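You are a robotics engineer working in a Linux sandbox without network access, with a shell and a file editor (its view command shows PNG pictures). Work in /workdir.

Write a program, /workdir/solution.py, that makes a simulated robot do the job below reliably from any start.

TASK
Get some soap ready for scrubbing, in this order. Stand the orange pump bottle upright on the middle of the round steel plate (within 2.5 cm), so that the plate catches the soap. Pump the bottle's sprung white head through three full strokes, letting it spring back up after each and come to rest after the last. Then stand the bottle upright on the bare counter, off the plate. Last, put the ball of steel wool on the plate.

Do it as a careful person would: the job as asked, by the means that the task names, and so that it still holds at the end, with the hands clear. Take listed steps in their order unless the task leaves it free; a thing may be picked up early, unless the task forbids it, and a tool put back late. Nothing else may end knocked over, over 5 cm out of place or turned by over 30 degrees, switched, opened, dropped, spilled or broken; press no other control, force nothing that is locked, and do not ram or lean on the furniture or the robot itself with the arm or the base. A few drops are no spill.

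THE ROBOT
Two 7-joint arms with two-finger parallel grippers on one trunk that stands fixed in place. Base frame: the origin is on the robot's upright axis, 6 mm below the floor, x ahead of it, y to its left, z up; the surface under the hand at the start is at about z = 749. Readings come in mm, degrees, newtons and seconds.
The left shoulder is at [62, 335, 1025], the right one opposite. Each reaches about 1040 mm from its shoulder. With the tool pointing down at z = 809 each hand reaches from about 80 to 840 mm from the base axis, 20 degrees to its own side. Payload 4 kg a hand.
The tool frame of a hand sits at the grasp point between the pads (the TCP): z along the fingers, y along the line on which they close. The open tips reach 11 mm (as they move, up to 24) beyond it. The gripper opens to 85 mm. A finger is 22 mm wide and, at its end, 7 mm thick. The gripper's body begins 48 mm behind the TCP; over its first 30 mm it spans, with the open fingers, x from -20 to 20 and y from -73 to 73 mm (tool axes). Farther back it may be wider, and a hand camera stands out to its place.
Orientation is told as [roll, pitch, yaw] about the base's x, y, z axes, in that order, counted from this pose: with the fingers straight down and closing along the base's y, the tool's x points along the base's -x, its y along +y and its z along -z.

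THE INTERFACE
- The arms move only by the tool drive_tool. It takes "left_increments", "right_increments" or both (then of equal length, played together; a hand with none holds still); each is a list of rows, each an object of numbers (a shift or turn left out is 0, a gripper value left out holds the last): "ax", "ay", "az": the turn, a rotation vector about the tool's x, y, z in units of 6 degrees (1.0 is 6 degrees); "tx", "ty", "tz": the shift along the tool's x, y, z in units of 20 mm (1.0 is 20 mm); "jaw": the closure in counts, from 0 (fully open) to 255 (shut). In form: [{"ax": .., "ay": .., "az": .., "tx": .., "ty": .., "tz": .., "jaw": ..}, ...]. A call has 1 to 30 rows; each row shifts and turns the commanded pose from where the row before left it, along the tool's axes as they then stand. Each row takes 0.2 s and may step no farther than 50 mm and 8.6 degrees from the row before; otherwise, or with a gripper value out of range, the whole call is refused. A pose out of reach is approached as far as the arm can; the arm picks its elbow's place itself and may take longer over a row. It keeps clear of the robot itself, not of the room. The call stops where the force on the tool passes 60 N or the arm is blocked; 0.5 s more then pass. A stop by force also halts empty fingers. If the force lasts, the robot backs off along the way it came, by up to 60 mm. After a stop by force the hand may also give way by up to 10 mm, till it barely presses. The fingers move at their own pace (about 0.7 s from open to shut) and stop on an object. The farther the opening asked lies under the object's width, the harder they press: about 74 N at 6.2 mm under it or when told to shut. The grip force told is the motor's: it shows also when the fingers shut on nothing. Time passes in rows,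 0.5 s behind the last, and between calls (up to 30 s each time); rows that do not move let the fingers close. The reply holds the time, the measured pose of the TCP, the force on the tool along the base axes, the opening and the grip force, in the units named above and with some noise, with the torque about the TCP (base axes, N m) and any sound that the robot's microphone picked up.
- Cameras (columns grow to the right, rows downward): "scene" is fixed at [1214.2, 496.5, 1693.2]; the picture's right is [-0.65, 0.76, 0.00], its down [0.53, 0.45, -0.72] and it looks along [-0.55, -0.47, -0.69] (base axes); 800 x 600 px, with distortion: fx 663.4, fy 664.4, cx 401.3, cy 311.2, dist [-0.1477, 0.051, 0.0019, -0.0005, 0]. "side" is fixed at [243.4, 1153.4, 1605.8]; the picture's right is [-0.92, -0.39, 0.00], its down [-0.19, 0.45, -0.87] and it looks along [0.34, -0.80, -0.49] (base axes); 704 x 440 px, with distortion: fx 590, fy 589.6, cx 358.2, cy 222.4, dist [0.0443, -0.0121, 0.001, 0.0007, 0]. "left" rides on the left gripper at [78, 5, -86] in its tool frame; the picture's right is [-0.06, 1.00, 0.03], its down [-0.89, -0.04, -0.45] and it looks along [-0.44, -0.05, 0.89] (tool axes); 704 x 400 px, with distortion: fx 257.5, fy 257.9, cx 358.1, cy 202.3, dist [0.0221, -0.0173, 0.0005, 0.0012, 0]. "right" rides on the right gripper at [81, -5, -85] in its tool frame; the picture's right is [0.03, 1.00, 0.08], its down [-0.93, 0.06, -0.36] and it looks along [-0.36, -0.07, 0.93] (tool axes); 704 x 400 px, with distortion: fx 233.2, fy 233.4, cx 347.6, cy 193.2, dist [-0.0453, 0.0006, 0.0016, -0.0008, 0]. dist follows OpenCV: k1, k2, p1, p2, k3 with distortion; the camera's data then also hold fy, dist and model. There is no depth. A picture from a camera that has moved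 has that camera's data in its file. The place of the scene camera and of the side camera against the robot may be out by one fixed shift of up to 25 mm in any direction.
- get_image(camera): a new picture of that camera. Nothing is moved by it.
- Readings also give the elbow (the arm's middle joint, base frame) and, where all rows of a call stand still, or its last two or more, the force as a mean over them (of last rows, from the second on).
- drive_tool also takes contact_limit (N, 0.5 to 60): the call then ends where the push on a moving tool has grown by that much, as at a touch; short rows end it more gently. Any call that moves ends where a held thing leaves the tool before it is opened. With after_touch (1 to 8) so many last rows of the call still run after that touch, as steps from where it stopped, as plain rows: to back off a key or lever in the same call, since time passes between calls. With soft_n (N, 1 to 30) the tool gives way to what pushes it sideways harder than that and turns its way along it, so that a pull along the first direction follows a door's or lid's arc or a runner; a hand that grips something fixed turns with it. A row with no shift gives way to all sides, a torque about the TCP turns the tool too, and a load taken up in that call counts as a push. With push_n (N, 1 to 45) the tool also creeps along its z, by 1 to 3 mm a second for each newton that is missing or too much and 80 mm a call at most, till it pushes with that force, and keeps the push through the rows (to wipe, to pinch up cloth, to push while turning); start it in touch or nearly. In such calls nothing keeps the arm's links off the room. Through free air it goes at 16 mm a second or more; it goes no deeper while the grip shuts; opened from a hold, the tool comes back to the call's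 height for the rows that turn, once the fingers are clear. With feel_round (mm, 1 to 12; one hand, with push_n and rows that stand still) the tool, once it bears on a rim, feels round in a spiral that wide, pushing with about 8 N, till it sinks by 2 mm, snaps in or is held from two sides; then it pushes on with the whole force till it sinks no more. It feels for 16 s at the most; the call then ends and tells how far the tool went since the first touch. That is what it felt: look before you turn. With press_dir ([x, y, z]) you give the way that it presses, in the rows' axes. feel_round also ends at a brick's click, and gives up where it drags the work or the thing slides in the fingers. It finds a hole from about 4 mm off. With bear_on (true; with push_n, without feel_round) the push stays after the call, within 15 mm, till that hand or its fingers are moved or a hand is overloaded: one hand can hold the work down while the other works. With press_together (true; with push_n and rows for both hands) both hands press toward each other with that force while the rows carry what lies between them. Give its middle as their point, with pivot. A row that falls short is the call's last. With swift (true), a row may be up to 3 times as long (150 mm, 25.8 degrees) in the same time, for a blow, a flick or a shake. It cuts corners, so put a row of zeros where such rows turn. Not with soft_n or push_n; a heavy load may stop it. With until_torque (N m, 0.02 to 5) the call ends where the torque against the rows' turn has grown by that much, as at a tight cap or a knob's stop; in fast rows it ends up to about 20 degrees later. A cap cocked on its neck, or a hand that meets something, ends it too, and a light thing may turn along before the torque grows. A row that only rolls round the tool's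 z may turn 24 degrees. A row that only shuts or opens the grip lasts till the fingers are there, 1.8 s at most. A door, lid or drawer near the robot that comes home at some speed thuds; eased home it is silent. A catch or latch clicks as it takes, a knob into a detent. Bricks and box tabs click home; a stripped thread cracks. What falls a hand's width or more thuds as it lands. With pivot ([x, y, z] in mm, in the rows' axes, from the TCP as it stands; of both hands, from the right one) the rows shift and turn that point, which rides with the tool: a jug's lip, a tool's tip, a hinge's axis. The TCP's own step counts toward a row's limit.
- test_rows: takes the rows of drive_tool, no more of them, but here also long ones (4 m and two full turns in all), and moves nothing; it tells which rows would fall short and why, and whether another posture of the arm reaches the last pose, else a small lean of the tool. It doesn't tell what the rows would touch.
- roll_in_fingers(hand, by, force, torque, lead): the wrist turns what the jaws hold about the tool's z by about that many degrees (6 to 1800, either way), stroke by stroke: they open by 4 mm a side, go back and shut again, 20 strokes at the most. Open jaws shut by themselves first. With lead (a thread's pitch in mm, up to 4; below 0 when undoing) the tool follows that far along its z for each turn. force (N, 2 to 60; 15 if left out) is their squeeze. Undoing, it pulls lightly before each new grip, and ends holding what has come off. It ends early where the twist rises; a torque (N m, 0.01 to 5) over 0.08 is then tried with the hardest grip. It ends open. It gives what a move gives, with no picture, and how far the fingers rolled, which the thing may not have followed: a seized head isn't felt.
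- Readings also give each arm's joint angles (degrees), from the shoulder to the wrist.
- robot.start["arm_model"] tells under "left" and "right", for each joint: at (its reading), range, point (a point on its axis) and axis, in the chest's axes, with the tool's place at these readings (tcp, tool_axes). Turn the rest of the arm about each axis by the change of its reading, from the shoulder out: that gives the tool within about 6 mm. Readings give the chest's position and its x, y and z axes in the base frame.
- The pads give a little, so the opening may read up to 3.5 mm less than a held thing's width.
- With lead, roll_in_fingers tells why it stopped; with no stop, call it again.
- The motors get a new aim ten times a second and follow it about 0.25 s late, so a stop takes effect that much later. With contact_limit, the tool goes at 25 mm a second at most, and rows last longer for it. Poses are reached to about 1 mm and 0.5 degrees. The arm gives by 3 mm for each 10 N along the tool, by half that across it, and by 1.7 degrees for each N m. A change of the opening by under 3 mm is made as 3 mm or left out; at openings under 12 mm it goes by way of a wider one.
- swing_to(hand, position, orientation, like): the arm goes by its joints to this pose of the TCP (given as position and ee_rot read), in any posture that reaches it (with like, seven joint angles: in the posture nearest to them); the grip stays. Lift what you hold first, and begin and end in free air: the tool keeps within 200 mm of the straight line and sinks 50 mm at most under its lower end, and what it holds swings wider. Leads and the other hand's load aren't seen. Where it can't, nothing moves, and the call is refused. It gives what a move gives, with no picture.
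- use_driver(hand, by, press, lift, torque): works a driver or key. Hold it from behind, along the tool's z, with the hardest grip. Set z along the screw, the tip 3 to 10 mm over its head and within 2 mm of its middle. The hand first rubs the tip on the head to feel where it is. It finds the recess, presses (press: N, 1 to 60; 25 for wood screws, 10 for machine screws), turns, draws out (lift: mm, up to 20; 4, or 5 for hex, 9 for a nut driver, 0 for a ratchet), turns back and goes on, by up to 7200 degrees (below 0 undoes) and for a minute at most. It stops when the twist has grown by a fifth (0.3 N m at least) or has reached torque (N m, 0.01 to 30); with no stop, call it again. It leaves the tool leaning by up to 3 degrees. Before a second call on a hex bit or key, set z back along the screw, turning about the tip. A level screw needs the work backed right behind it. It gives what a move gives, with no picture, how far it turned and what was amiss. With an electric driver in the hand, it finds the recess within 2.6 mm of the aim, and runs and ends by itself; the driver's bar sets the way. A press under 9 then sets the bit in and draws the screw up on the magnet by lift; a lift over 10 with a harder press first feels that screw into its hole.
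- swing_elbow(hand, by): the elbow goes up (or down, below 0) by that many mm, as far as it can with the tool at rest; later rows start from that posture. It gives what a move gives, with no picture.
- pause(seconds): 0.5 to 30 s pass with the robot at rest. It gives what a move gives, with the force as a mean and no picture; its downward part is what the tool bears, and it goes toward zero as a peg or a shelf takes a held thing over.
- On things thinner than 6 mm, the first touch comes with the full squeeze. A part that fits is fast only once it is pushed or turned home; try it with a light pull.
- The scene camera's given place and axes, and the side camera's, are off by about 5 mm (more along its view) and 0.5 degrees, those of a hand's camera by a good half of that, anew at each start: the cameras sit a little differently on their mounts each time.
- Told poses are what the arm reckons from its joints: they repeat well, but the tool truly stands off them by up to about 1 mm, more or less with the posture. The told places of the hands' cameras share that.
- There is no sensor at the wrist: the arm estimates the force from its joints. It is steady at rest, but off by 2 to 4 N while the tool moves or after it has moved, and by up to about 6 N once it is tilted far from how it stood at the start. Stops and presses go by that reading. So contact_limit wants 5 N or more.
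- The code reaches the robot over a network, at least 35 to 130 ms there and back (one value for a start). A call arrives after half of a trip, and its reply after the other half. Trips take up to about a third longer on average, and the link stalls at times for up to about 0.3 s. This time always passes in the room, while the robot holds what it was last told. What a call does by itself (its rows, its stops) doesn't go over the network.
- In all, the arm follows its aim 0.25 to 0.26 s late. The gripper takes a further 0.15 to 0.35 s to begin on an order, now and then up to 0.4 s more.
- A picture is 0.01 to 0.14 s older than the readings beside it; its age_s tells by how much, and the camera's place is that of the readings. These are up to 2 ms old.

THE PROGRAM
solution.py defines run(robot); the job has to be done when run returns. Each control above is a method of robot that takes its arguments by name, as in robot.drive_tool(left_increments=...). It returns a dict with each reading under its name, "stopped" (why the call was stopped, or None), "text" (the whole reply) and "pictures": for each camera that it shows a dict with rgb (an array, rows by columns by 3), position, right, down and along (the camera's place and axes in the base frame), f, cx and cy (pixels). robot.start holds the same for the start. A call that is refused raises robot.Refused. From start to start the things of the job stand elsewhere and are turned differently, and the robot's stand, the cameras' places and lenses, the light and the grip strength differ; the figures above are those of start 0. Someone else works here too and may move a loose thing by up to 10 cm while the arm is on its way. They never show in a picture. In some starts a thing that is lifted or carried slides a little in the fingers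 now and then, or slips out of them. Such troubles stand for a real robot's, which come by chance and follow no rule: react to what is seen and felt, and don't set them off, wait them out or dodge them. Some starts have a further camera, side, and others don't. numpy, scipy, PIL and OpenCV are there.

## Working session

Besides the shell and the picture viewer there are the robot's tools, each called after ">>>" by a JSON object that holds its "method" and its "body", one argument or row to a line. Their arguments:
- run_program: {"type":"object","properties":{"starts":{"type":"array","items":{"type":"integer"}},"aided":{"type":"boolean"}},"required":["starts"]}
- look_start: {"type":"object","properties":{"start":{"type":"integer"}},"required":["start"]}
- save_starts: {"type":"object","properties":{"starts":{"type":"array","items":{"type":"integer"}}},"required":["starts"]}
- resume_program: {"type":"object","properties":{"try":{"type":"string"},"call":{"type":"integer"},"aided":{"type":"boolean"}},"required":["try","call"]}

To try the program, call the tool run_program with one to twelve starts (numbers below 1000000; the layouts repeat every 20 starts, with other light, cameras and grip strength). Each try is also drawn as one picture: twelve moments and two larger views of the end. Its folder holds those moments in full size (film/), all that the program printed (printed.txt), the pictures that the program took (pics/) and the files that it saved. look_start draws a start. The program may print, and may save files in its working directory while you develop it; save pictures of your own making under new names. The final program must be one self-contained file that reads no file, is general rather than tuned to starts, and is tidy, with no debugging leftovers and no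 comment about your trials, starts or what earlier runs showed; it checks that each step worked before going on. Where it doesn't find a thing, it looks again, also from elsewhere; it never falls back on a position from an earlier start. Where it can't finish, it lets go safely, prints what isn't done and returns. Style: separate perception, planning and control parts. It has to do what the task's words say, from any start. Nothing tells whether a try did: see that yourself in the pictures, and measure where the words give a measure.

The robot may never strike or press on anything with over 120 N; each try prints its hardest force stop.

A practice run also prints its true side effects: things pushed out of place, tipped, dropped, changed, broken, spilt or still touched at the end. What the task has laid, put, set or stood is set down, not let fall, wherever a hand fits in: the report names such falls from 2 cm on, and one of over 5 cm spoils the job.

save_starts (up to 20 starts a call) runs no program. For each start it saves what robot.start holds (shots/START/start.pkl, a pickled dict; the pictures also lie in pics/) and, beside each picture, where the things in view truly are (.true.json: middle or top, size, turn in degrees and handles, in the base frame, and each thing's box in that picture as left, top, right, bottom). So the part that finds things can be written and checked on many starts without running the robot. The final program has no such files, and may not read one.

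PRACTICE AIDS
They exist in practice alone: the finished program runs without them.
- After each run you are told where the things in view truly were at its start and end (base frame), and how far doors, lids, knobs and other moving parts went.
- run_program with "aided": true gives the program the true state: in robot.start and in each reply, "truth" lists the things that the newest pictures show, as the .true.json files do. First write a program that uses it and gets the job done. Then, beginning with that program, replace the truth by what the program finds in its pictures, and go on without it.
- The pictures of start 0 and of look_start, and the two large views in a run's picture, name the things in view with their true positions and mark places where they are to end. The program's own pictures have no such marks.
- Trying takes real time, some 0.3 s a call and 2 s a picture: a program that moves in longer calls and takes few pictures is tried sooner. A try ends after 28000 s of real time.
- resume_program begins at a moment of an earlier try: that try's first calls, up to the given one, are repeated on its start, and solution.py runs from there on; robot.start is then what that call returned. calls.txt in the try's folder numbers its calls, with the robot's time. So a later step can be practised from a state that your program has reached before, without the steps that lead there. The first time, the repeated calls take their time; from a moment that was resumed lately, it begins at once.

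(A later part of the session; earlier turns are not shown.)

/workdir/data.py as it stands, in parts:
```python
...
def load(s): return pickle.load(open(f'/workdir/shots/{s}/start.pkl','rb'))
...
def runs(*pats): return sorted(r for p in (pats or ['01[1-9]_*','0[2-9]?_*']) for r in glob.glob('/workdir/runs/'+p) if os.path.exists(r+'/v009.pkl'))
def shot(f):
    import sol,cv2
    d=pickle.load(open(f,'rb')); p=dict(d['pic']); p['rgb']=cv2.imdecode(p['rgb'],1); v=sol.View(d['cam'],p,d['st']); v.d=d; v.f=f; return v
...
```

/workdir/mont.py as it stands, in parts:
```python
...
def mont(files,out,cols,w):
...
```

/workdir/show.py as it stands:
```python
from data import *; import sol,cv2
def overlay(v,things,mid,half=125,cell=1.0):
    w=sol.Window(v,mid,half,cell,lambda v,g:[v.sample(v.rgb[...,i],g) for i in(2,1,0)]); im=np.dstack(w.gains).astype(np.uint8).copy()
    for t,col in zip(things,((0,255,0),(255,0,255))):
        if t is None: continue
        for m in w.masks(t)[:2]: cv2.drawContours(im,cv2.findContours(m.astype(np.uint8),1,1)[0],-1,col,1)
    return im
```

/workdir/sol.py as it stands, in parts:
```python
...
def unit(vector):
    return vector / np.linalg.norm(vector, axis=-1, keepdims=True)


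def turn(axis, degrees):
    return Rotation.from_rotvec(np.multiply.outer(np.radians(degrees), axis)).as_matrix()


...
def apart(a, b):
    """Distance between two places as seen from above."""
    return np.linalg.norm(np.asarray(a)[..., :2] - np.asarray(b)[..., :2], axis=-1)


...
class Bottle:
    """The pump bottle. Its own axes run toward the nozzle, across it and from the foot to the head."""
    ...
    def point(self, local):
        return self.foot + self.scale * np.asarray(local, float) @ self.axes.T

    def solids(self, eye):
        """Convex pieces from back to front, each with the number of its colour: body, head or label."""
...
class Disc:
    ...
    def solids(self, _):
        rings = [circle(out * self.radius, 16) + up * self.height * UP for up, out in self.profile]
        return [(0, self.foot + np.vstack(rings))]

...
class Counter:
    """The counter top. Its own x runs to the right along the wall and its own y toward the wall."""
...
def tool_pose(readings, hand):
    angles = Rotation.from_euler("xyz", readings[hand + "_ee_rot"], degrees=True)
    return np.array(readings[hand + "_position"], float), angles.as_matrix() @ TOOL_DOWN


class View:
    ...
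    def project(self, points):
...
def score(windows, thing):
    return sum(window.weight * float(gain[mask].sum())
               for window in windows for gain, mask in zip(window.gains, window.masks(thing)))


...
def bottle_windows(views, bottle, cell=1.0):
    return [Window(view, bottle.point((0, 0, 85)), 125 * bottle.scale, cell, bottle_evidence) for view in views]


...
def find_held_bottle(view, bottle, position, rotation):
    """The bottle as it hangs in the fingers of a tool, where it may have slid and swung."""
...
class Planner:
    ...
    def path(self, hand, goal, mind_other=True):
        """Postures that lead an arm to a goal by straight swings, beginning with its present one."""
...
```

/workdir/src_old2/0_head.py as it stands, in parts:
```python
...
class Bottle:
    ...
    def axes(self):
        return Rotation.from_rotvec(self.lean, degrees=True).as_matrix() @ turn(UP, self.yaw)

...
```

```bash
cd /workdir && cat src/6_plan.py src/7_link.py
```

```text
@dataclass
class Reach:
    """One way to bring a hand to a pose: along the tool's axis, from a posture that stands off it."""
    position: np.ndarray
    rotation: np.ndarray
    cost: float
    opening: float = 0.0
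    span: float = 0.0
    hand: str = None
    joints: np.ndarray = None
    onward: tuple = ()

    def moved(self, before, after):
        """The same reach for a thing that has moved a little."""
        change = turn(UP, after.yaw - before.yaw)
        position = after.foot + change @ (self.position - before.foot)
        return replace(self, position=position, rotation=change @ self.rotation)


@dataclass
class Route:
    """A carried thing's way: the places of its foot, and how far it has turned at each."""
    feet: np.ndarray
    turns: np.ndarray
    cost: float

    def poses(self, offset, rotation):
        """The tool's poses, from its offset to the foot and its rotation at the start."""
        return self.feet + self.turns @ offset, self.turns @ rotation


def leaning(heading, tilt, roll=0.0):
    """The tool pointing down and tilted toward a heading; without roll, its camera is on the far side."""
    return turn(UP, heading) @ turn(ACROSS, -tilt) @ turn(UP, 180 + roll) @ TOOL_DOWN


def bottle_grips(bottle):
    """Grips on two flat faces of the pump's head, clear above the neck."""
    height = max((HEAD_BOTTOM + HEAD_TOP) / 2, BOTTLE_HEIGHTS[-1] + 35 / bottle.scale)
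    across = (0, 2.0, 0.0, 62.0, HEAD_WIDTH)
    lengthwise = (90, (HEAD_BACK + HEAD_FRONT) / 2, 6.0, OPEN, HEAD_FRONT - HEAD_BACK)
    return [Reach(bottle.point((ahead, 0, height)), bottle.axes @ leaning(heading, tilt, roll),
                  cost + (tilt / 35) ** 2, opening, span * bottle.scale)
            for heading, ahead, cost, opening, span in (across, lengthwise)
            for tilt in range(-50, 51, 10) for roll in (0, 180)]


def fallen_grips(bottle):
    """Grips round the lying body or, for tight places, round the neck, unless the nozzle would catch in the hand."""
    body = (68, 0, range(0, 61, 15), 0.0, OPEN, 2 * bottle.radius)
    neck = (BOTTLE_HEIGHTS[-1], 9, (0, 10, 20), 15.0, 52.0, 2 * BOTTLE_RADII[-1] * bottle.girth)
    grips = []
    for height, short, tilts, cost, opening, span in (body, neck):
        for tilt, bank, roll in itertools.product(tilts, range(-45, 46, 15), (0, 180)):
            rotation = turn(bottle.axes[:, 2], bank) @ leaning(bottle.yaw + 180, tilt, roll)
            if not short or bottle.axes[:, 0] @ rotation[:, 2] > -0.5:
                grips.append(Reach(bottle.point((0, 0, height)) - short * rotation[:, 2], rotation,
                                   cost + ((tilt - 35) / 25) ** 2 + (bank / 15) ** 2, opening, span))
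    return grips


def wool_grips(wool):
    """Grips round the wool with both finger tips just off the surface under it."""
    span, grips = WOOL_SQUEEZE * 2 * wool.radius, []
    for heading, tilt in itertools.product(range(0, 360, 15), (-30, -15, 0, 15, 30, 40, 50, 60, 66)):
        height = tip_reach(span) * np.cos(np.radians(tilt)) + 11 * np.sin(np.radians(abs(tilt))) + 3
        grips.append(Reach(wool.foot + height * UP, leaning(heading, tilt), (tilt / 35) ** 2, OPEN, span))
    return grips


def tip_touches(point):
    """Poses in which the lowest part of the shut finger tips just meets a point from above."""
    touches = []
    for heading, tilt in itertools.product(range(0, 360, 20), (-20, 0, 15, 25, 35, 45)):
        rotation = leaning(heading, tilt)
        touches.append(Reach(point - rotation @ (-9 * np.sign(tilt), 0, tip_reach(0)), rotation, (tilt / 22) ** 2))
    return touches


class Planner:
    """Chooses motions that keep the arms clear of the scene and of each other."""

    def __init__(self, arms, scene, joints, widths):
        self.arms, self.scene, self.joints, self.widths = arms, scene, joints, widths

    def clearance(self, hand, joints, width, touching=()):
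        """The least distance of an arm from the scene and the trunk; the pads may touch the things named."""
        centres, radii = self.arms[hand].spheres(joints, width)
        gaps = np.concatenate([self.scene.distance(centres[..., :6, :], touching) + 8,
                               self.scene.distance(centres[..., 6:, :])], axis=-1) - radii
        left, right = (self.arms[side].points[0] for side in HANDS)
        far = centres[..., :-4, :]
        trunk = [outside(apart(far, arm.shoulder) - 60, far[..., 2] - arm.shoulder[2] - 60)
                 for arm in self.arms.values()]
        trunk.append(box_distance(far, right - (250, 100, 100), left + (80, 100, 0)))
        return np.minimum(gaps.min(axis=-1), (np.min(trunk, axis=0) - radii[:-4]).min(axis=-1))

    def arm_gap(self, hand, joints, other_joints):
        """For each posture of one arm, its least distance from some postures of the other."""
        centres, radii = self.arms[hand].spheres(joints, OPEN)
        gaps = [np.linalg.norm(centres[..., None, :] - others, axis=-1) - radii - radii[:, None]
                for others in self.arms[other_hand(hand)].spheres(np.atleast_2d(other_joints), OPEN)[0]]
        return np.min(gaps, axis=(0, -1, -2))

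    def follow(self, hand, joints, positions, rotations, width, touching):
        """Lead each of some postures through its own row of poses; give the costs and the postures passed."""
        arm, cost, passed = self.arms[hand], np.zeros(len(joints)), []
        for step in range(positions.shape[1]):
            joints, alive = joints.copy(), np.flatnonzero(np.isfinite(cost))
            passed.append(joints)
            if len(alive):
                joints[alive], arrived = arm.solve(positions[alive, step], rotations[alive, step], joints[alive], 5)
                gap = self.clearance(hand, joints[alive], width, touching)
                here = arm.strain(joints[alive]) + shortfall(gap, 32, 8)
                cost[alive] = np.where(arrived & (gap > 2), np.maximum(cost[alive], here), np.inf)
        return cost, np.stack(passed, axis=1)

    def reaches(self, options, standoff, touching=()):
        """Those options that an arm can carry out, each with its hand and posture, the cheapest first."""
        found = []
        for hand, opening in itertools.product(HANDS, {option.opening for option in options}):
            arm, now = self.arms[hand], self.joints[hand]
            chosen = [option for option in options if option.opening == opening and option.hand in (None, hand)]
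            leans, chosen = np.repeat((0, -0.5, 0.5, np.nan), len(chosen)), chosen * 4
            rotations = np.array([option.rotation for option in chosen])
            positions = np.array([option.position - np.outer((standoff, standoff / 2, 0), option.rotation[:, 2])
                                  for option in chosen])
            joints = arm.postures(positions[:, 0], rotations, np.nan_to_num(leans))
            kept = np.isnan(leans)
            joints[kept] = arm.solve(positions[kept, 0], rotations[kept], np.tile(now, (kept.sum(), 1)), 6)[0]
            costs = self.follow(hand, joints, positions, np.stack([rotations] * 3, axis=1), opening, touching)[0]
            costs += np.tanh(2 * np.linalg.norm(joints - now, axis=1)) + 0.3 * (joints[:, 2] ** 2 + joints[:, 4] ** 2)
            costs += shortfall(apart(positions[:, -1], self.arms[other_hand(hand)].shoulder), 520, 100)
            costs[np.linalg.norm(arm.pose(joints)[0] - positions[:, 0], axis=1) > 3] = np.inf
            found += [replace(option, cost=option.cost + cost, hand=hand, joints=posture)
                      for option, cost, posture in zip(chosen, costs, joints) if np.isfinite(cost)]
        return sorted(found, key=lambda reach: reach.cost)

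    def viewpoint(self, target, distance):
        """A pose from which a hand's camera looks down on a place, its picture lying along the counter."""
        options = []
        for (hand, arm), tilt, roll in itertools.product(self.arms.items(), range(0, 76, 15), range(-90, 91, 15)):
            rotation = leaning(bearing(target - arm.shoulder), tilt, roll)
            gaze = rotation @ arm.gaze
            askew = rotation[:, 1] @ turn(UP, self.scene.counter.yaw)
            options += [Reach(target - farther * distance * gaze - rotation @ arm.eye, rotation,
                              12 * (1 + gaze[2]) + 6 * (1 - askew[0] ** 2) + 8 * farther, hand=hand)
                        for farther in (1, 1.2, 1.5)]
        return cheapest(self.reaches(options, 0), "no hand can look there")

    def press(self):
        options = tip_touches(self.scene.bottle.point((2, 0, HEAD_TOP)))
        return cheapest(self.reaches(options, PRESS_STANDOFF, ("bottle",)), "the pump is out of reach")

    def probe(self):
        """A way to feel the counter at a bare and roomy place."""
        grid = self.scene.counter.grid(10)
        room = np.minimum(self.scene.distance(grid + UP, ("counter",)), self.scene.counter.inset(grid))
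        places = peaks(-shortfall(room, 100, 20) - apart(grid, (0, 0)) / 100, grid, 4, 80)
        options = [replace(touch, cost=touch.cost - value) for place, value in places for touch in tip_touches(place)]
        return cheapest(self.reaches(options, PRESS_STANDOFF, ("counter",)), "the counter is out of reach")

    def routes(self, name, goal):
        """For each amount of turning, the best way for a thing to a goal: low, short and over the counter."""
        thing, routes = getattr(self.scene, name), []
        start = self.scene.resting(thing.foot)
        along, aloft = np.r_[0, np.linspace(0, 1, 7), 1], np.r_[0, np.ones(7), 0]
        aside = np.cross(UP, goal - start) / max(apart(goal, start), 150)
        shapes = np.array(list(itertools.product((0, -50, 50, -100, 100, -170, 170), (CARRY_HEIGHT, 75))))
        feet = np.array([start + np.outer(along, goal - start) + np.outer(4 * along * (1 - along), bow * aside)
                         + np.outer(aloft, lift * UP) for bow, lift in shapes])
        detour = np.abs(shapes[:, 0]) / 120 + (shapes[:, 1] - CARRY_HEIGHT) / 12
        detour += shortfall(self.scene.counter.inset(feet[:, 2:-2]), 55, 20).max(axis=1)
        for angle in range(-150, 151, 25):
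            turns = turn(UP, angle * along) @ Rotation.from_rotvec(np.outer(along, thing.righting())).as_matrix()
            offsets = (thing.extremes() - thing.foot) @ turns.swapaxes(1, 2)
            raised = feet - np.outer(offsets[..., 2].min(axis=1), UP)
            gaps = self.scene.distance((raised[:, :, None] + offsets)[:, 2:-1], (name, "counter")).min(axis=2)
            costs = detour + shortfall(gaps, 22, 6).sum(axis=1) + (angle / 110) ** 2
            routes.append(Route(raised[np.argmin(costs)], turns, costs.min()))
        return routes

    def carries(self, name, grips, goals):
        """The grips from which a thing can be carried to a goal and left there, each with its route."""
        foot, found = getattr(self.scene, name).foot, []
        if name == "bottle" and self.scene.bottle.fallen:
            goals = goals + [(place, cost + 10) for place, cost in self.bare_places()]
        routes = [replace(route, cost=route.cost + cost) for goal, cost in goals for route in self.routes(name, goal)]
        touching = (name, "counter", "plate")
        for grip in grips:
            arm, poses = self.arms[grip.hand], [route.poses(grip.position - foot, grip.rotation) for route in routes]
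            positions, rotations = map(np.array, zip(*poses))
            withdrawn = positions[:, -1:] - STANDOFF * rotations[:, -1:, :, 2]
            positions = np.concatenate([positions[:, 1:], withdrawn], axis=1)
            rotations = np.concatenate([rotations[:, 1:], rotations[:, -1:]], axis=1)
            joints = arm.solve(grip.position, grip.rotation, grip.joints[None], 8)[0].repeat(len(routes), axis=0)
            costs, passed = self.follow(grip.hand, joints, positions, rotations, grip.opening, touching)
            found += [(grip.cost + route.cost + cost, replace(grip, onward=tuple(postures)), route)
                      for route, cost, postures in zip(routes, costs, passed) if np.isfinite(cost)]
        return [item[1:] for item in sorted(found, key=lambda item: item[0])]

    def pick(self, name, goals):
        thing = getattr(self.scene, name)
        options = (wool_grips if name == "wool" else fallen_grips if thing.fallen else bottle_grips)(thing)
        grips = self.reaches(options, STANDOFF, (name, "counter") + ("plate",) * (name == "bottle"))
        distinct = {(grip.hand, grip.rotation.tobytes()): grip for grip in reversed(grips)}
        grips = sorted(distinct.values(), key=lambda grip: grip.cost)[:60]
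        return cheapest(self.carries(name, grips, goals), f"no arm can take the {name} to its place")[0]

    def carry(self, name, grip, goals):
        held = replace(grip, joints=self.joints[grip.hand])
        return cheapest(self.carries(name, [held], goals), f"the arm cannot carry the {name} to its place")[1]

    def plate_middle(self):
        return [(self.scene.resting(self.scene.plate.foot), 0.0)]

    def bare_places(self):
        """Some places for the bottle, with their costs: on bare counter and out of the wool's way."""
        scene, counter = self.scene, self.scene.counter
        grid = counter.grid(10).reshape(-1, 3)
        room = np.minimum(scene.distance(grid + 5 * UP, ("bottle", "counter")), counter.inset(grid) - 15)
        room -= scene.bottle.radius
        ends = np.array([scene.wool.foot, scene.plate.foot])
        shoulder = min((arm.shoulder for arm in self.arms.values()), key=lambda point: apart(point, ends).max())
        wrists = ends + 130 * unit((shoulder - ends) * (1, 1, 0))
        aside = np.min([from_segment(grid, *line) for line in (ends, wrists, *zip(ends, wrists))], axis=0)
        headroom = scene.distance(grid + UP * HEAD_TOP * scene.bottle.scale, ("bottle",))
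        costs = shortfall(room, 50, 10) + shortfall(aside, 170, 35) + shortfall(headroom, 110, 20)
        costs = np.where(room > 10, costs + apart(grid, scene.bottle.foot) / 150, np.inf)
        places = [(place, -value) for place, value in peaks(-costs, grid, 5, 80)]
        if not places:
            raise Failure("there is no bare place for the bottle")
        return places

    def path(self, hand, goal, mind_other=True):
        """Postures that lead an arm to a goal by straight swings, beginning with its present one."""
        arm, ends = self.arms[hand], np.array([self.joints[hand], goal])
        positions, rotations = arm.pose(ends)
        inward = unit((arm.shoulder - positions) * (1, 1, 0))
        drawn = [arm.solve(positions + up * UP + back * inward, rotations, ends, 8)[0]
                 for up, back in ((90, 70), (200, 110))]
        nodes = np.clip(np.vstack([ends, *drawn, arm.rests()]), arm.lowest + 0.02, arm.highest - 0.02)
        first, second = np.triu_indices(len(nodes), 1)
        sweeps = np.linspace(nodes[first], nodes[second], 14, axis=1)
        gaps = self.clearance(hand, sweeps, self.widths[hand])
        if mind_other:
            gaps = np.minimum(gaps, self.arm_gap(hand, sweeps, self.joints[other_hand(hand)]))
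        lengths = np.linalg.norm((nodes[first] - nodes[second]) * (1, 1, 1, 1, 0.6, 0.6, 0.4), axis=1)
        graph = np.zeros((len(nodes),) * 2)
        usable = gaps.min(axis=1) > min(0, gaps[0, 0] - 3)
        graph[first, second] = usable * (0.3 + lengths * (1 + shortfall(gaps, 50, 10).mean(axis=1)))
        before, order = dijkstra(graph, directed=False, indices=1, return_predecessors=True)[1], [0]
        while order[-1] != 1:
            order.append(before[order[-1]])
            if order[-1] < 0:
                raise Failure(f"the {hand} arm has no clear way")
        return nodes[order]

    def retreat(self, hand, other_postures):
        """A path to the resting posture that is best out of the way of some postures of the other arm."""
        rests = self.arms[hand].rests()
        costs = shortfall(self.clearance(hand, rests, OPEN), 80, 15) + np.linalg.norm(rests - self.joints[hand], axis=1)
        for rest in rests[np.argsort(costs + shortfall(self.arm_gap(hand, rests, other_postures), 160, 30))[:5]]:
            with suppress(Failure):
                return self.path(hand, rest)
        return self.joints[hand][None]

    def make_way(self, reach):
        """A path that takes the other arm out of the way of a reach; it stays if it is clear already."""
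        path, other = self.path(reach.hand, reach.joints, mind_other=False), other_hand(reach.hand)
        end = self.arms[reach.hand].solve(reach.position, reach.rotation, reach.joints[None], 8)[0]
        swept = np.vstack([*np.linspace(path[:-1], path[1:], 6)[1:], end, *reach.onward])
        clear = self.arm_gap(other, self.joints[other], swept) > 70
        return self.joints[other][None] if clear else self.retreat(other, swept)


def other_hand(hand):
    return HANDS[1 - HANDS.index(hand)]


def cheapest(choices, complaint):
    if not choices:
        raise Failure(complaint)
    return choices[0]


# ---------------------------------------------------------------------------------------------
# Control
# ---------------------------------------------------------------------------------------------

def rows_through(positions, rotations, pace):
    """The rows of drive_tool that lead through some poses at up to so many mm a row."""
    rows = []
    for shift, rotation, onward in zip(np.diff(positions, axis=0), rotations, rotations[1:]):
        twist = Rotation.from_matrix(rotation.T @ onward).as_rotvec(degrees=True)
        count = int(np.ceil(max(np.linalg.norm(shift) / pace, np.linalg.norm(twist) / 6, 1)))
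        for row in range(count):
            axes = rotation @ Rotation.from_rotvec(twist * row / count, degrees=True).as_matrix()
            amounts = np.r_[shift @ axes / 20, twist / 6] / count
            rows.append(dict(zip(("tx", "ty", "tz", "ax", "ay", "az"), amounts.tolist())))
    return rows


class Link:
    """The robot's controls, with its newest readings."""

    def __init__(self, robot):
        self.robot, self.readings = robot, dict(robot.start)

    def call(self, control, **arguments):
        """Give an order and tell whether it ran to its end."""
        reply = getattr(self.robot, control)(**arguments)
        self.readings.update(reply)
        return not reply.get("stopped")

    def pose(self, hand):
        return tool_pose(self.readings, hand)

    def joints(self, hand):
        return np.radians(self.readings[hand + "_joint angles"])

    def width(self, hand):
        return self.readings[hand + "_width"]

    def squeeze(self, hand):
        return self.readings[hand + "_grip_force"]

    def upward_force(self, hand):
        return self.readings[hand + "_force"][2]

    def view(self, camera):
        self.call("get_image", camera=camera)
        return View(camera, self.readings["pictures"][camera], self.readings)

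    def drive(self, hand, rows, **options):
        return all(self.call("drive_tool", **{hand + "_increments": rows[first:first + 30]}, **options)
                   for first in range(0, len(rows), 30))

    def follow(self, hand, positions, rotations, pace, **options):
        """Move through some poses and tell whether the hand arrived."""
        position, rotation = self.pose(hand)
        rows = rows_through([position, *positions], [rotation, *rotations], pace)
        return self.drive(hand, rows, **options) and np.linalg.norm(self.pose(hand)[0] - positions[-1]) < 5

    def shift(self, hand, offsets, pace, **options):
        """Move the hand's aim through one or more offsets from where it is and tell whether nothing stopped that."""
        way = np.vstack([np.zeros(3), offsets])
        return self.drive(hand, rows_through(way, [self.pose(hand)[1]] * len(way), pace), **options)

    def set_jaws(self, hand, opening):
        self.drive(hand, [{"jaw": round(255 * (1 - opening / OPEN))}, {}, {}])

    def swing(self, hand, position, rotation, joints):
        orientation = Rotation.from_matrix(rotation @ TOOL_DOWN).as_euler("xyz", degrees=True)
        return self.call("swing_to", hand=hand, position=position.tolist(), orientation=orientation.tolist(),
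                         like=np.degrees(joints).tolist())
```

```bash
cd /workdir && cat src/debug.py data.py; ls; sed -n '/def track/,/^def /p' src/3_things.py
```

```text
# ================================ DEV ONLY ================================
import pickle, time, traceback
class Spy:
    def __init__(s, r):
        s.r = r; s.start = r.start; s.Refused = r.Refused; s.T = {}; s.n = 0; s.st = {}; s.tag = 'start'; s.up(r.start)
        for c, p in r.start['pictures'].items(): s.save(c, p)
    def up(s, rep):
        s.st.update({k: v for k, v in rep.items() if k not in ('pictures', 'truth')})
        for t in rep.get('truth') or []: s.T[t['name']] = t
    def save(s, c, p):
        p = dict(p); p['rgb'] = cv2.imencode('.png', np.array(p['rgb'], np.uint8))[1]; s.n += 1
        sc = JOB[0].scene if JOB else None
        est = {k: dict(vars(v)) for k, v in vars(sc).items() if v is not None and k != 'clutter'} if sc else {}
        pickle.dump(dict(cam=c, pic=p, st=dict(s.st), T=dict(s.T), est=est, tag=[f.name for f in traceback.extract_stack() if hasattr(Job, f.name)]), open(f'v{s.n:03d}.pkl', 'wb'))
    def __getattr__(s, name):
        def f(**k):
            try: rep = getattr(s.r, name)(**k)
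            except s.Refused as e: log('REFUSED', name, str(e)[:150]); raise
            s.up(rep)
            if name == 'get_image': s.save(k['camera'], rep['pictures'][k['camera']])
            h = k.get('hand') or k.get('camera') or ('left' if 'left_increments' in k else 'right')
            if name == 'swing_to':
                d = np.abs(np.array(k['like']) - rep[h + '_joint angles']).max()
                if d > 8: log('LIKE off', h, np.round(k['like']), rep[h + '_joint angles'])
            if name == 'drive_tool': log('  drv', h[0], len(k[h + '_increments']), *[s.st[h + '_' + x] for x in ('position', 'force', 'width', 'grip_force')], s.T.get('hand wash pump', {}).get('now'), s.T.get('hand wash bottle', {}).get('tilt'))
            if rep.get('stopped'): log('STOPPED', name, rep['stopped'][:110])
            return rep
        return f
Q = [0]; _lk, _ag = likeliest, agreement
def likeliest(e, *a): Q[0] = e.max(); return _lk(e, *a)
def agreement(*a): Q[0] = _ag(*a); return Q[0]
JOB = []; SPY = []; Counter.foot = property(lambda s: s.middle)
def log(*a):
    with open('log.txt', 'a') as F, np.printoptions(precision=1, suppress=True, linewidth=200): print(f"{SPY[0].st['t']:.0f} v{SPY[0].n}" if SPY else '', *a, file=F)
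def true_scene():
    t = SPY[0].T; c = t['utility counter']; sc = c['size'][1] / 978; z = c['top'][2]; b = t['hand wash bottle']
    S = Scene(Counter(np.array(c['top']), c['yaw'] - 270, 1030 * sc, 431 * sc), Bottle(np.array([*b['centre'][:2], b['foot_top_z'][0]]), turn(UP, b['yaw'] - 90), sc, sc))
    if 'steel side plate' in t: S.plate = Plate(np.array([*t['steel side plate']['centre'][:2], z]), 83 * sc, 14.3 * sc)
    if 'steel scourer' in t: S.wool = Wool(S.resting(np.array(t['steel scourer']['centre'])), 33.5 * sc, 32 * sc)
    return S
def _wrap(owner, name, show):
    f = owner[name] if isinstance(owner, dict) else getattr(owner, name)
    def g(*a, **k):
        t = time.process_time(); r = f(*a, **k); log(name, *show(r, *a), f'({time.process_time() - t:.1f}s)'); return r
    owner.__setitem__(name, g) if isinstance(owner, dict) else setattr(owner, name, g)
def _thing(r, name):
    if r is None: return [name, 'NONE']
    t = getattr(true_scene(), name, None) if SPY[0].T else None
    return [name, r.foot, round(r.yaw)] + (['LYING', r.axes[:, 2]] if name == 'bottle' and not r.upright else []) + (['err', r.foot - t.foot, round((r.yaw - t.yaw + 180) % 360 - 180) * (name != 'wool')] if t else [])
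_reach = lambda r, *a: [r.hand, 'tilt', round(np.degrees(np.arccos(min(1, -r.rotation[2, 2])))), 'cost', round(r.cost, 1), 'span', round(r.span), np.degrees(r.joints).round()]
[_wrap(globals(), f, lambda r, v, s, n: _thing(r, n) + ['q', round(100 * Q[0])]) for f in ('find_again', 'track')]; _wrap(globals(), 'find_held_bottle', lambda r, v, b, *a: _thing(r, 'bottle') + ['slid', r.foot - b.foot, 'tilt', np.degrees(np.linalg.norm(r.righting())).round()])
for n in ('first_sight', 'survey_scene'): _wrap(globals(), n, lambda r, *a: sum([['\n   '] + _thing(getattr(r, k), k) for k in ('counter', 'bottle', 'plate', 'wool', 'carton') if getattr(r, k)], [round(r.bottle.scale, 3)]) if r else ['NONE'])
_wrap(Scene, 'lift', lambda r, s, h: [round(h, 1)] + _thing(s.counter, 'counter'))
for n in ('pick', 'press', 'viewpoint', 'probe'): _wrap(Planner, n, _reach)
_wrap(Planner, 'carry', lambda r, *a: [r.feet[-1], 'turn', round(bearing(r.turns[-1][:, 0])), 'cost', round(r.cost, 1)])
for n in ('press', 'lower', 'holds'): _wrap(Job, n, lambda r, *a: ['->', r])
_run, _init = run, Job.__init__
def _i(s, r): _init(s, r); JOB.append(s)
Job.__init__ = _i
SURVEY_ONLY = False
if SURVEY_ONLY:
    def _stop(s): raise Failure('survey only')
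    Job.stand_bottle_on_plate = _stop; Job.clear_hands = lambda s: None
#HOOK
def run(robot):
    JOB.clear(); SPY.clear(); SPY.append(Spy(robot)); _run(SPY[0])
import json,glob,pickle,os,numpy as np
def starts(): return sorted((int(d) for d in os.listdir('/workdir/shots')),key=lambda s:(s%20,s))
def load(s): return pickle.load(open(f'/workdir/shots/{s}/start.pkl','rb'))
def truth(s):
    th={}
    for f in glob.glob(f'/workdir/shots/{s}/pics/*.true.json'):
        for t in json.load(open(f))['things']: th.setdefault(t['name'],t)
    return th
def views(s,side=True):
    import sol
    st=load(s); return st,[sol.View(c,p,st) for c,p in st['pictures'].items() if side or c!='side']
def true_things(t):
    import sol
    c=t['utility counter']; sc=c['size'][1]/978; z=c['top'][2]; b=t['hand wash bottle']
    o=dict(sc=sc,counter=sol.Counter(np.array(c['top']),c['yaw']-270,1030*sc,431*sc),bottle=sol.Bottle(np.array([*b['centre'][:2],b['foot_top_z'][0]]),sol.turn(sol.UP,b['yaw']-90),sc,sc),
      plate=sol.Plate(np.array([*t['steel side plate']['centre'][:2],z]),83*sc,14.3*sc),wool=sol.Wool(np.array([*t['steel scourer']['centre'][:2],z]),33.5*sc,32*sc))
    if 'washing powder box' in t:
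        k=t['washing powder box']; o['carton']=sol.Carton(np.array([*k['centre'][:2],z]),k['yaw'],np.array(k['size']))
    return o
def full_truth(s):
    return {**truth(s%20),**truth(s%20+20),**truth(s%20+5040),**(truth(s) if os.path.isdir(f'/workdir/shots/{s}') else {})}
def runs(*pats): return sorted(r for p in (pats or ['01[1-9]_*','0[2-9]?_*']) for r in glob.glob('/workdir/runs/'+p) if os.path.exists(r+'/v009.pkl'))
def shot(f):
    import sol,cv2
    d=pickle.load(open(f,'rb')); p=dict(d['pic']); p['rgb']=cv2.imdecode(p['rgb'],1); v=sol.View(d['cam'],p,d['st']); v.d=d; v.f=f; return v
def shots(r): return [shot(f) for f in sorted(glob.glob(r+'/v*.pkl'))]
_L={}
def layout_truth(r):
    s=int(r.split('start')[-1].split('/')[0])%20
    if s not in _L:
        t=full_truth(s)
        for q in runs('01[1-4]_*'):
            if int(q.split('start')[-1])%20==s:
                T=pickle.load(open(sorted(glob.glob(q+'/v*.pkl'))[-1],'rb'))['T']
                if 'washing powder box' in T: t['washing powder box']=T['washing powder box']
        _L[s]=t
    return _L[s]
def scene_of(v):
    import sol
    T=true_things({**layout_truth(v.f),**v.d['T']}); T.pop('sc'); S=sol.Scene(**T); S.wool.foot=S.resting(S.wool.foot); return S
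base_exp.py
build.sh
cartons.pkl
data.py
ed.py
final_v1.py
geo.py
hook_stale.py
hook_tip.py
kin.py
m0.png
m1.png
m2.png
m3.png
mont.py
moved.py
pics
rep.py
runs
seq.py
shots
show.py
sol.py
solution.py
src
src_old1
src_old2
src_old3
start0
summ.py
t_all.py
t_b.py
t_blk.py
t_bottle.py
t_c.py
t_cast.py
t_cnt.py
t_f.py
t_fa.py
t_h.py
t_k.py
t_lab.py
t_ly.py
t_near.py
t_or.py
t_ov.py
t_plan.py
t_pr.py
t_prof.py
t_rev.py
t_rev2.py
t_s.py
t_srch.py
t_tmp.py
t_tr.py
t_w.py
t_x.py
def track(view, scene, name):
    """Find a known thing near its last place in a single view, or return None."""
    thing = getattr(scene, name)
    if name == "bottle":
        too_near_to_fit = thing.fallen and thing.distance(view.origin) < 95
        return best_bottle([view], [thing if too_near_to_fit else slide_bottle([view], scene, thing)], 0.0)
    grid = plane_grid(np.r_[thing.foot[:2], scene.counter.middle[2]], 130 + thing.radius, 130 + thing.radius, 1.6)
    return (find_plate if name == "plate" else find_wool)([view], grid, scene)
```

```bash
cd /workdir && export OMP_NUM_THREADS=1 && cat t_h.py | head -40; python3 - <<'E'
import pickle,glob
d=pickle.load(open('/workdir/runs/027_start502/v015.pkl','rb'))
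print(d['tag']); 
for k in d['T']:
    if 'wash b' in k or 'pump' in k: print(d['T'][k])
print(d['est']['bottle'])
E
grep -n -v "  drv" runs/027_start502/log.txt | sed -n 20,60p | cut -c1-170
```

```text
from show import *; from mont import mont
from multiprocessing import Pool
from dataclasses import replace
np.set_printoptions(precision=1,suppress=True,linewidth=200)
def est(v,S=None):
    e=v.d['est']['bottle']; b=sol.Bottle(e['foot'],e['axes'] if 'axes' in e else sol.turn(sol.UP,e['yaw']),e['scale'],e['girth'])
    return replace(b,scale=S.bottle.scale,girth=S.bottle.girth) if S else b
def f(r):
    S=pickle.load(open(r+'/scene.pkl','rb')) if os.path.exists(r+'/scene.pkl') else None; R=[]
    for v in shots(r)[9:]:
        tg=v.d['tag']
        if 'carry' not in tg and not (tg[-1]=='move' and v.d['st'][v.d['cam']+'_width']<40) or 'wool' in tg[0]: continue
        T=v.d['T']['hand wash bottle']; o=[T.get('tilt',0),est(v,S).foot[2]-(T['centre'][2]-T['size'][2]/2)]
        for sol.SW in (0.5,2,4):
            b=sol.find_held_bottle(v,est(v,S),*sol.tool_pose(v.d['st'],v.d['cam'])); o+=[np.degrees(np.linalg.norm(b.righting())),sol.apart(b.point((0,0,60)),T['centre']),b.foot[2]-(T['centre'][2]-T['size'][2]/2)]
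        R.append(o)
    return R
if __name__=='__main__':
    E=np.array(sum(Pool(2).map(f,runs()),[])); k=(E[:,0]>3)|(abs(E[:,1])>4); print(np.percentile(E[~k],[0,10,50,90,100],axis=0)); print(E[k])
['stand_bottle_on_plate', 'move', 'carry', 'check_goal']
{'name': 'hand wash bottle', 'centre': [723.0, 52.0, 955.0], 'size': [73.0, 73.0, 136.0], 'yaw': 15.0, 'tilt': 10, 'foot_top_z': [881.0, 1028.0]}
{'name': 'hand wash pump', 'centre': [724.0, 48.0, 1058.0], 'moves': 'slides', 'axis': [0.05, -0.17, -0.98], 'now': -0.0, 'shut_open': [0.0, 17.0]}
{'foot': array([716.95793701,  70.13828883, 904.5707082 ]), 'axes': array([[ 2.87788748e-01,  9.57693490e-01,  9.03447066e-04],
       [-9.57687560e-01,  2.87790147e-01, -3.37171035e-03],
       [-3.48906822e-03,  1.05120285e-04,  9.99993908e-01]]), 'scale': np.float64(1.1456759564985253), 'girth': np.float64(1.1644586544963567)}
26:52 v11 lift 6.6 counter [763.2  47.1 859. ] -131 err [12.2  5.1 -0. ] 0 (0.0s)
27:52 v11 pick left tilt 40 cost 4.5 span 23 [ 14.  46. -18.  41. -19.  68.  54.] (0.4s)
30:63 v12 track bottle [ 706.  -129.1  859. ] -74 err [ 4.   2.9 -0. ] 1 q 87 (0.1s)
32:66 v13 track bottle [ 706.2 -129.   859. ] -75 err [ 4.2  3.  -0. ] 0 q 87 (0.1s)
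34:69 v14 track bottle [ 706.4 -130.5  859. ] -73 err [ 4.4  1.5 -0. ] 2 q 83 (0.1s)
36:71 v14 holds -> True (0.0s)
37:71 v14 HOOK stale False plate [55.2 -9.7  0. ]
38:71 v14 carry [718.4  69.1 863. ] turn 0 cost 0.0 (0.0s)
40:76 v14 holds -> True (0.0s)
41:76 v15 find_held_bottle bottle [717.5  80.4 904.2] -73 err [-5.5 28.4 23.2] 2 slid [ 0.5 10.3 -0.4] tilt 1.0 (0.0s)
42:76 v15 track plate [667.2  77.1 859. ] 0 err [ 5.2  4.1 -0. ] 0 q 30 (0.1s)
43:76 v15 carry [667.2  77.1 863. ] turn 75 cost 0.5 (0.0s)
45:80 v15 holds -> True (0.0s)
46:80 v16 find_held_bottle bottle [663.6  77.4 903. ] 2 err [-31.4   2.4  24. ] 2 slid [-3.6  0.3 -0.2] tilt 2.0 (0.0s)
47:80 v16 track plate NONE q 12 (0.0s)
48:80 v16 holds -> True (0.0s)
49:80 v16 carry [ 706.4 -130.5  859. ] turn -25 cost 0.5 (0.1s)
54:91 v16 STOPPED drive_tool stopped in row 15 (left hand): the force on the tool changed by as much as was asked; the commanded pose now l
55:91 v16 lower -> False (0.0s)
58:96 v16 viewpoint left tilt 30 cost 9.5 span 0 [45. 23.  0. 32. -1. 96.  1.] (0.2s)
59:104 v17 viewpoint left tilt 30 cost 9.7 span 0 [ 27.  30.   1.  19.  -0. 101.  14.] (0.2s)
60:106 v18 find_again bottle [ 774.8 -147.8  859. ] -24 err [ 0.8  7.2 -0. ] -1 q 7 (5.2s)
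61:106 v18 find_again plate [663.3  78.8 859. ] 0 err [ 1.3  5.8 -0. ] 0 q 64 (0.2s)
62:106 v18 find_again wool [759.5 230.6 859. ] 0 err [ 0.5  5.6 -0. ] 0 q 59 (0.3s)
63:106 v18 pick right tilt 30 cost 3.6 span 23 [ 37.  44.  34.  40.  -4.  77. -41.] (0.4s)
66:123 v19 track bottle [ 777.3 -154.1  859. ] -24 err [ 3.3  0.9 -0. ] -1 q 68 (0.1s)
68:126 v20 track bottle [ 777.5 -154.8  859. ] -24 err [ 3.5  0.2 -0. ] -1 q 61 (0.1s)
70:129 v21 track bottle [ 776.3 -153.2  859. ] -25 err [ 2.3  1.8 -0. ] -2 q 62 (0.1s)
72:131 v21 holds -> True (0.0s)
73:131 v21 carry [663.3  78.8 863. ] turn 50 cost 0.6 (0.1s)
75:137 v21 holds -> True (0.0s)
76:137 v22 find_held_bottle bottle [664.8  80.5 901.4] 25 err [ 0.8  3.5 -0.6] -1 slid [ 0.6  1.7 -0.6] tilt 0.0 (0.0s)
77:137 v22 track plate [663.3  77.2 859. ] 0 err [ 1.3  4.2 -0. ] 0 q 44 (0.0s)
81:144 v22 lower -> True (0.0s)
84:148 v23 track bottle [663.7  77.4 863. ] 26 err [ 0.7  2.4 -0. ] 0 q 63 (0.1s)
85:148 v23 track plate [664.9  77.2 859. ] 0 err [ 2.9  4.2 -0. ] 0 q 50 (0.0s)
86:148 v23 press left tilt 15 cost 1.4 span 0 [23. 37.  1. 41.  0. 87. -3.] (0.1s)
89:157 v24 track bottle [663.8  80.1 863. ] 25 err [ 0.8  5.1 -0. ] -1 q 74 (0.1s)
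91:160 v25 track bottle [664.5  81.6 863. ] 23 err [ 1.5  6.6 -0. ] -3 q 85 (0.1s)
92:160 v26 track plate [663.3  78.8 859. ] 0 err [ 1.3  5.8 -0. ] 0 q 59 (0.0s)
93:160 v26 track bottle [664.6  82.1 863. ] 23 err [ 1.6  7.1 -0. ] -3 q 85 (0.1s)
```

```bash
cd /workdir && export OMP_NUM_THREADS=1 && cat show.py mont.py && cat > t_h2.py <<'E'
from data import *; import sol
from dataclasses import replace
np.set_printoptions(precision=1,suppress=True,linewidth=200)
def est(v):
    e=v.d['est']['bottle']; return sol.Bottle(e['foot'],e['axes'] if 'axes' in e else sol.turn(sol.UP,e['yaw']),e['scale'],e['girth'])
def true_b(v):
    T=v.d['T']; b=T['hand wash bottle']; p=T['hand wash pump']; z=-sol.unit(np.array(p['axis'])); s=b['size'][2]/120
    x=sol.turn(sol.UP,b['yaw']-90)[:,0]; x=sol.unit(x-z*(x@z))
    return sol.Bottle(np.array(b['centre'])-60*s*z,np.c_[x,np.cross(z,x),z],s,s)
def held():
    if os.path.exists('held.txt'): return open('held.txt').read().split()
    L=[]
    for r in runs('01[4-9]_*','0[2-9]?_*'):
        for f in sorted(glob.glob(r+'/v*.pkl'))[9:]:
            d=pickle.load(open(f,'rb')); tg=d['tag']
            if 'carry' in tg and 'wool' not in ' '.join(tg) and 'hand wash pump' in d['T'] and 'axes' in d['est']['bottle']: L.append(f)
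    open('held.txt','w').write('\n'.join(L)); return L
if __name__=='__main__':
    L=held(); print(len(L)); R=[]
    for f in L:
        v=shot(f); e=est(v); t=true_b(v); P,Ro=sol.tool_pose(v.d['st'],v.d['cam'])
        head=lambda b:b.point((2,0,149))
        rv=sol.Rotation.align_vectors([t.axes[:,2]],[e.axes[:,2]])[0].as_rotvec(degrees=True)@Ro
        b=sol.find_held_bottle(v,e,P,Ro)
        tilt=np.degrees(np.arctan2(Ro[2,0],-Ro[2,2]))
        R.append([tilt,v.d['st'][v.d['cam']+'_width'],np.sign(Ro[:,0]@e.axes[:,0]),*((head(t)-head(e))@Ro),*rv[:2],sol.apart(e.foot,t.foot),e.foot[2]-t.foot[2],sol.apart(b.foot,t.foot),b.foot[2]-t.foot[2]])
    R=np.array(R); k=(R[:,8]>9)|(abs(R[:,9])>4)
    print(np.percentile(R[~k],[0,10,50,90,100],axis=0))
    for f,r in zip(np.array(L)[k],R[k]): print(f[14:-4].ljust(22),r)
    import collections; print(sorted(collections.Counter((round(r[0]/10)*10,r[1]>40) for r in R).items()))
E
python3 t_h2.py
```

```text
from data import *; import sol,cv2
def overlay(v,things,mid,half=125,cell=1.0):
    w=sol.Window(v,mid,half,cell,lambda v,g:[v.sample(v.rgb[...,i],g) for i in(2,1,0)]); im=np.dstack(w.gains).astype(np.uint8).copy()
    for t,col in zip(things,((0,255,0),(255,0,255))):
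        if t is None: continue
        for m in w.masks(t)[:2]: cv2.drawContours(im,cv2.findContours(m.astype(np.uint8),1,1)[0],-1,col,1)
    return im
import cv2,numpy as np,sys
def mont(files,out,cols,w):
    ims=[]
    for f in files:
        im=cv2.imread(f) if isinstance(f,str) else f
        h=int(im.shape[0]*w/im.shape[1]); ims.append(cv2.resize(im,(w,h),interpolation=cv2.INTER_AREA if w<im.shape[1] else cv2.INTER_CUBIC))
    H=max(i.shape[0] for i in ims)
    ims=[cv2.copyMakeBorder(i,0,H-i.shape[0],0,0,0) for i in ims]
    while len(ims)%cols: ims.append(ims[0]*0)
    cv2.imwrite(out,np.vstack([np.hstack(ims[i:i+cols]) for i in range(0,len(ims),cols)]))
137
[[-79.8  19.8  -1.  -10.9  -3.3  -6.3  -1.9  -2.7   0.2  -3.2   0.6  -9.4]
 [ -9.8  20.   -1.   -2.1  -1.1  -3.4  -0.7  -0.4   0.7  -1.2   1.5  -4.3]
 [ 10.   20.9  -1.    1.2  -0.   -0.2  -0.    0.    2.7  -0.    4.3  -0.9]
 [ 27.1  22.9   1.    4.    1.4   2.4   0.5   0.7   5.9   1.2   7.4   2.3]
 [ 86.8  73.3   1.    9.4   2.9   7.5   1.1   5.    8.9   3.6  16.3   4.7]]
015_start15/v018       [ 9.9 20.5  1.  -4.4 -0.3 10.  -0.8 10.3 24.2  6.3  6.6  2.2]
016_start0/v033        [ 9.6 61.9 -1.   4.8 -5.5 -4.3 -8.5 -0.4 16.8 -6.  14.6 -5.9]
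016_start12/v013       [-20.2  23.    1.    4.3   0.2   6.2   0.1  -0.4   0.7   6.2   2.5  -3.8]
016_start7/v018        [10.1 21.3 -1.   3.5  0.4  6.2  0.  -0.5  3.3  5.3  6.8  3.5]
016_start7/v028        [10.4 21.3 -1.   1.6  0.4  8.8 -0.   0.   3.1  8.1  5.5  6.2]
017_start14/v028       [ 0.2 22.5 -1.  -0.6  0.6  4.6  0.1 -0.   0.7  4.6  2.9  2.6]
017_start5/v013        [-19.9  20.8  -1.    7.4  -0.5   5.6  -0.3 -10.3  22.3   8.    6.3   1. ]
017_start7/v028        [76.6 65.9 -1.   5.1 -1.4 -1.6 -0.3  2.9  8.1 -5.8 15.5 -5. ]
017_start7/v053        [20.1 21.3 -1.  -2.5 -0.2  4.6  0.2  0.3  1.   5.1  0.9  5. ]
018_start15/v016       [10.9 20.   1.   1.7  3.3 -1.4 -0.4  0.6  5.4 -4.5  6.8 -8.2]
018_start15/v026       [10.2 20.5  1.  -3.1 -1.8 15.  -0.6  8.6 22.1 11.   4.9  7.8]
018_start15/v027       [ 3.8 20.5  1.  -3.6  2.2 11.4 -0.5  2.2  4.5  8.7  5.9 -0.2]
018_start16/v031       [19.9 20.4 -1.  -6.1  0.6  7.8 -0.5  7.  15.5 13.1  3.8 13.1]
018_start16/v032       [15.6 20.4 -1.  -6.8 -0.5  7.7 -0.6  2.   1.4 14.2  0.3 14.2]
018_start2/v024        [29.8 22.7  1.  -1.  -0.4  3.9 -0.3  1.3  4.8  4.6  6.1  1.6]
022_start5/v020        [-10.   20.4  -1.    1.7  -2.2   0.6  -0.4  -4.2   9.7   1.6   7.3  -4.4]
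022_start5/v030        [-0.1 20.4 -1.   9.1  0.6 -0.6  0.   0.1  9.4  0.4  6.2 -2.6]
023_start200/v030      [-0.1 20.1 -1.   3.7  0.7  6.5 -0.3 -1.3  1.5  6.6  4.7  2.6]
023_start209/v030      [-0.2 22.4  1.  -5.7 -1.4  7.1  0.   0.6  4.3  6.7  7.2 -1.5]
027_start502/v015      [ 40.   22.9   1.  -12.9  -0.6  16.1   0.2  10.4  31.2  16.5  41.   16.1]
027_start502/v016      [41.  22.9  1.  -7.8  2.1 21.7 -0.1 11.  40.8 17.  44.4 16.8]
027_start515/v015      [ 9.8 20.5  1.  -2.   1.1 12.8  0.   7.9 20.8 12.2  1.9  6.1]
027_start515/v016      [ 3.1 20.5  1.  -5.1 -1.2  4.9  0.   1.2  2.2  5.6  1.   3.5]
[((-80, np.False_), 1), ((-60, np.True_), 1), ((-50, np.True_), 1), ((-30, np.False_), 1), ((-20, np.False_), 4), ((-10, np.False_), 9), ((0, np.False_), 33), ((10, np.False_), 48), ((10, np.True_), 1), ((20, np.False_), 22), ((30, np.False_), 7), ((40, np.False_), 4), ((70, np.True_), 1), ((80, np.True_), 3), ((90, np.True_), 1)]
```

```bash
cd /workdir && export OMP_NUM_THREADS=1 && cat > t_tmp.py <<'E'
from t_h2 import *; from show import overlay; from mont import mont
ims=[]
for f in '027_start502/v015 027_start502/v016 018_start16/v031 027_start515/v015 018_start15/v026 027_start502/v022'.split():
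    v=shot('/workdir/runs/'+f+'.pkl'); e=est(v); t=true_b(v); P,R=sol.tool_pose(v.d['st'],v.d['cam']); b=sol.find_held_bottle(v,e,P,R)
    im=v.rgb[...,::-1].copy()
    for th,col in ((t,(0,255,0)),(b,(255,0,255))):
        for c,p in th.solids(v.origin):
            if c<2: cv2.polylines(im,[cv2.convexHull(v.project(p).astype(np.int32))],True,col,1)
    ims.append(im[100:,180:540]); w=sol.bottle_windows([v],e); print(f,[round(sol.score(w,x)) for x in (e,b,t)])
mont(ims,'m1.png',3,500)
E
python3 t_tmp.py
```

```text
Traceback (most recent call last):
  File "/workdir/t_tmp.py", line 8, in <module>
    if c<2: cv2.polylines(im,[cv2.convexHull(v.project(p).astype(np.int32))],True,col,1)
            ^^^
NameError: name 'cv2' is not defined
```

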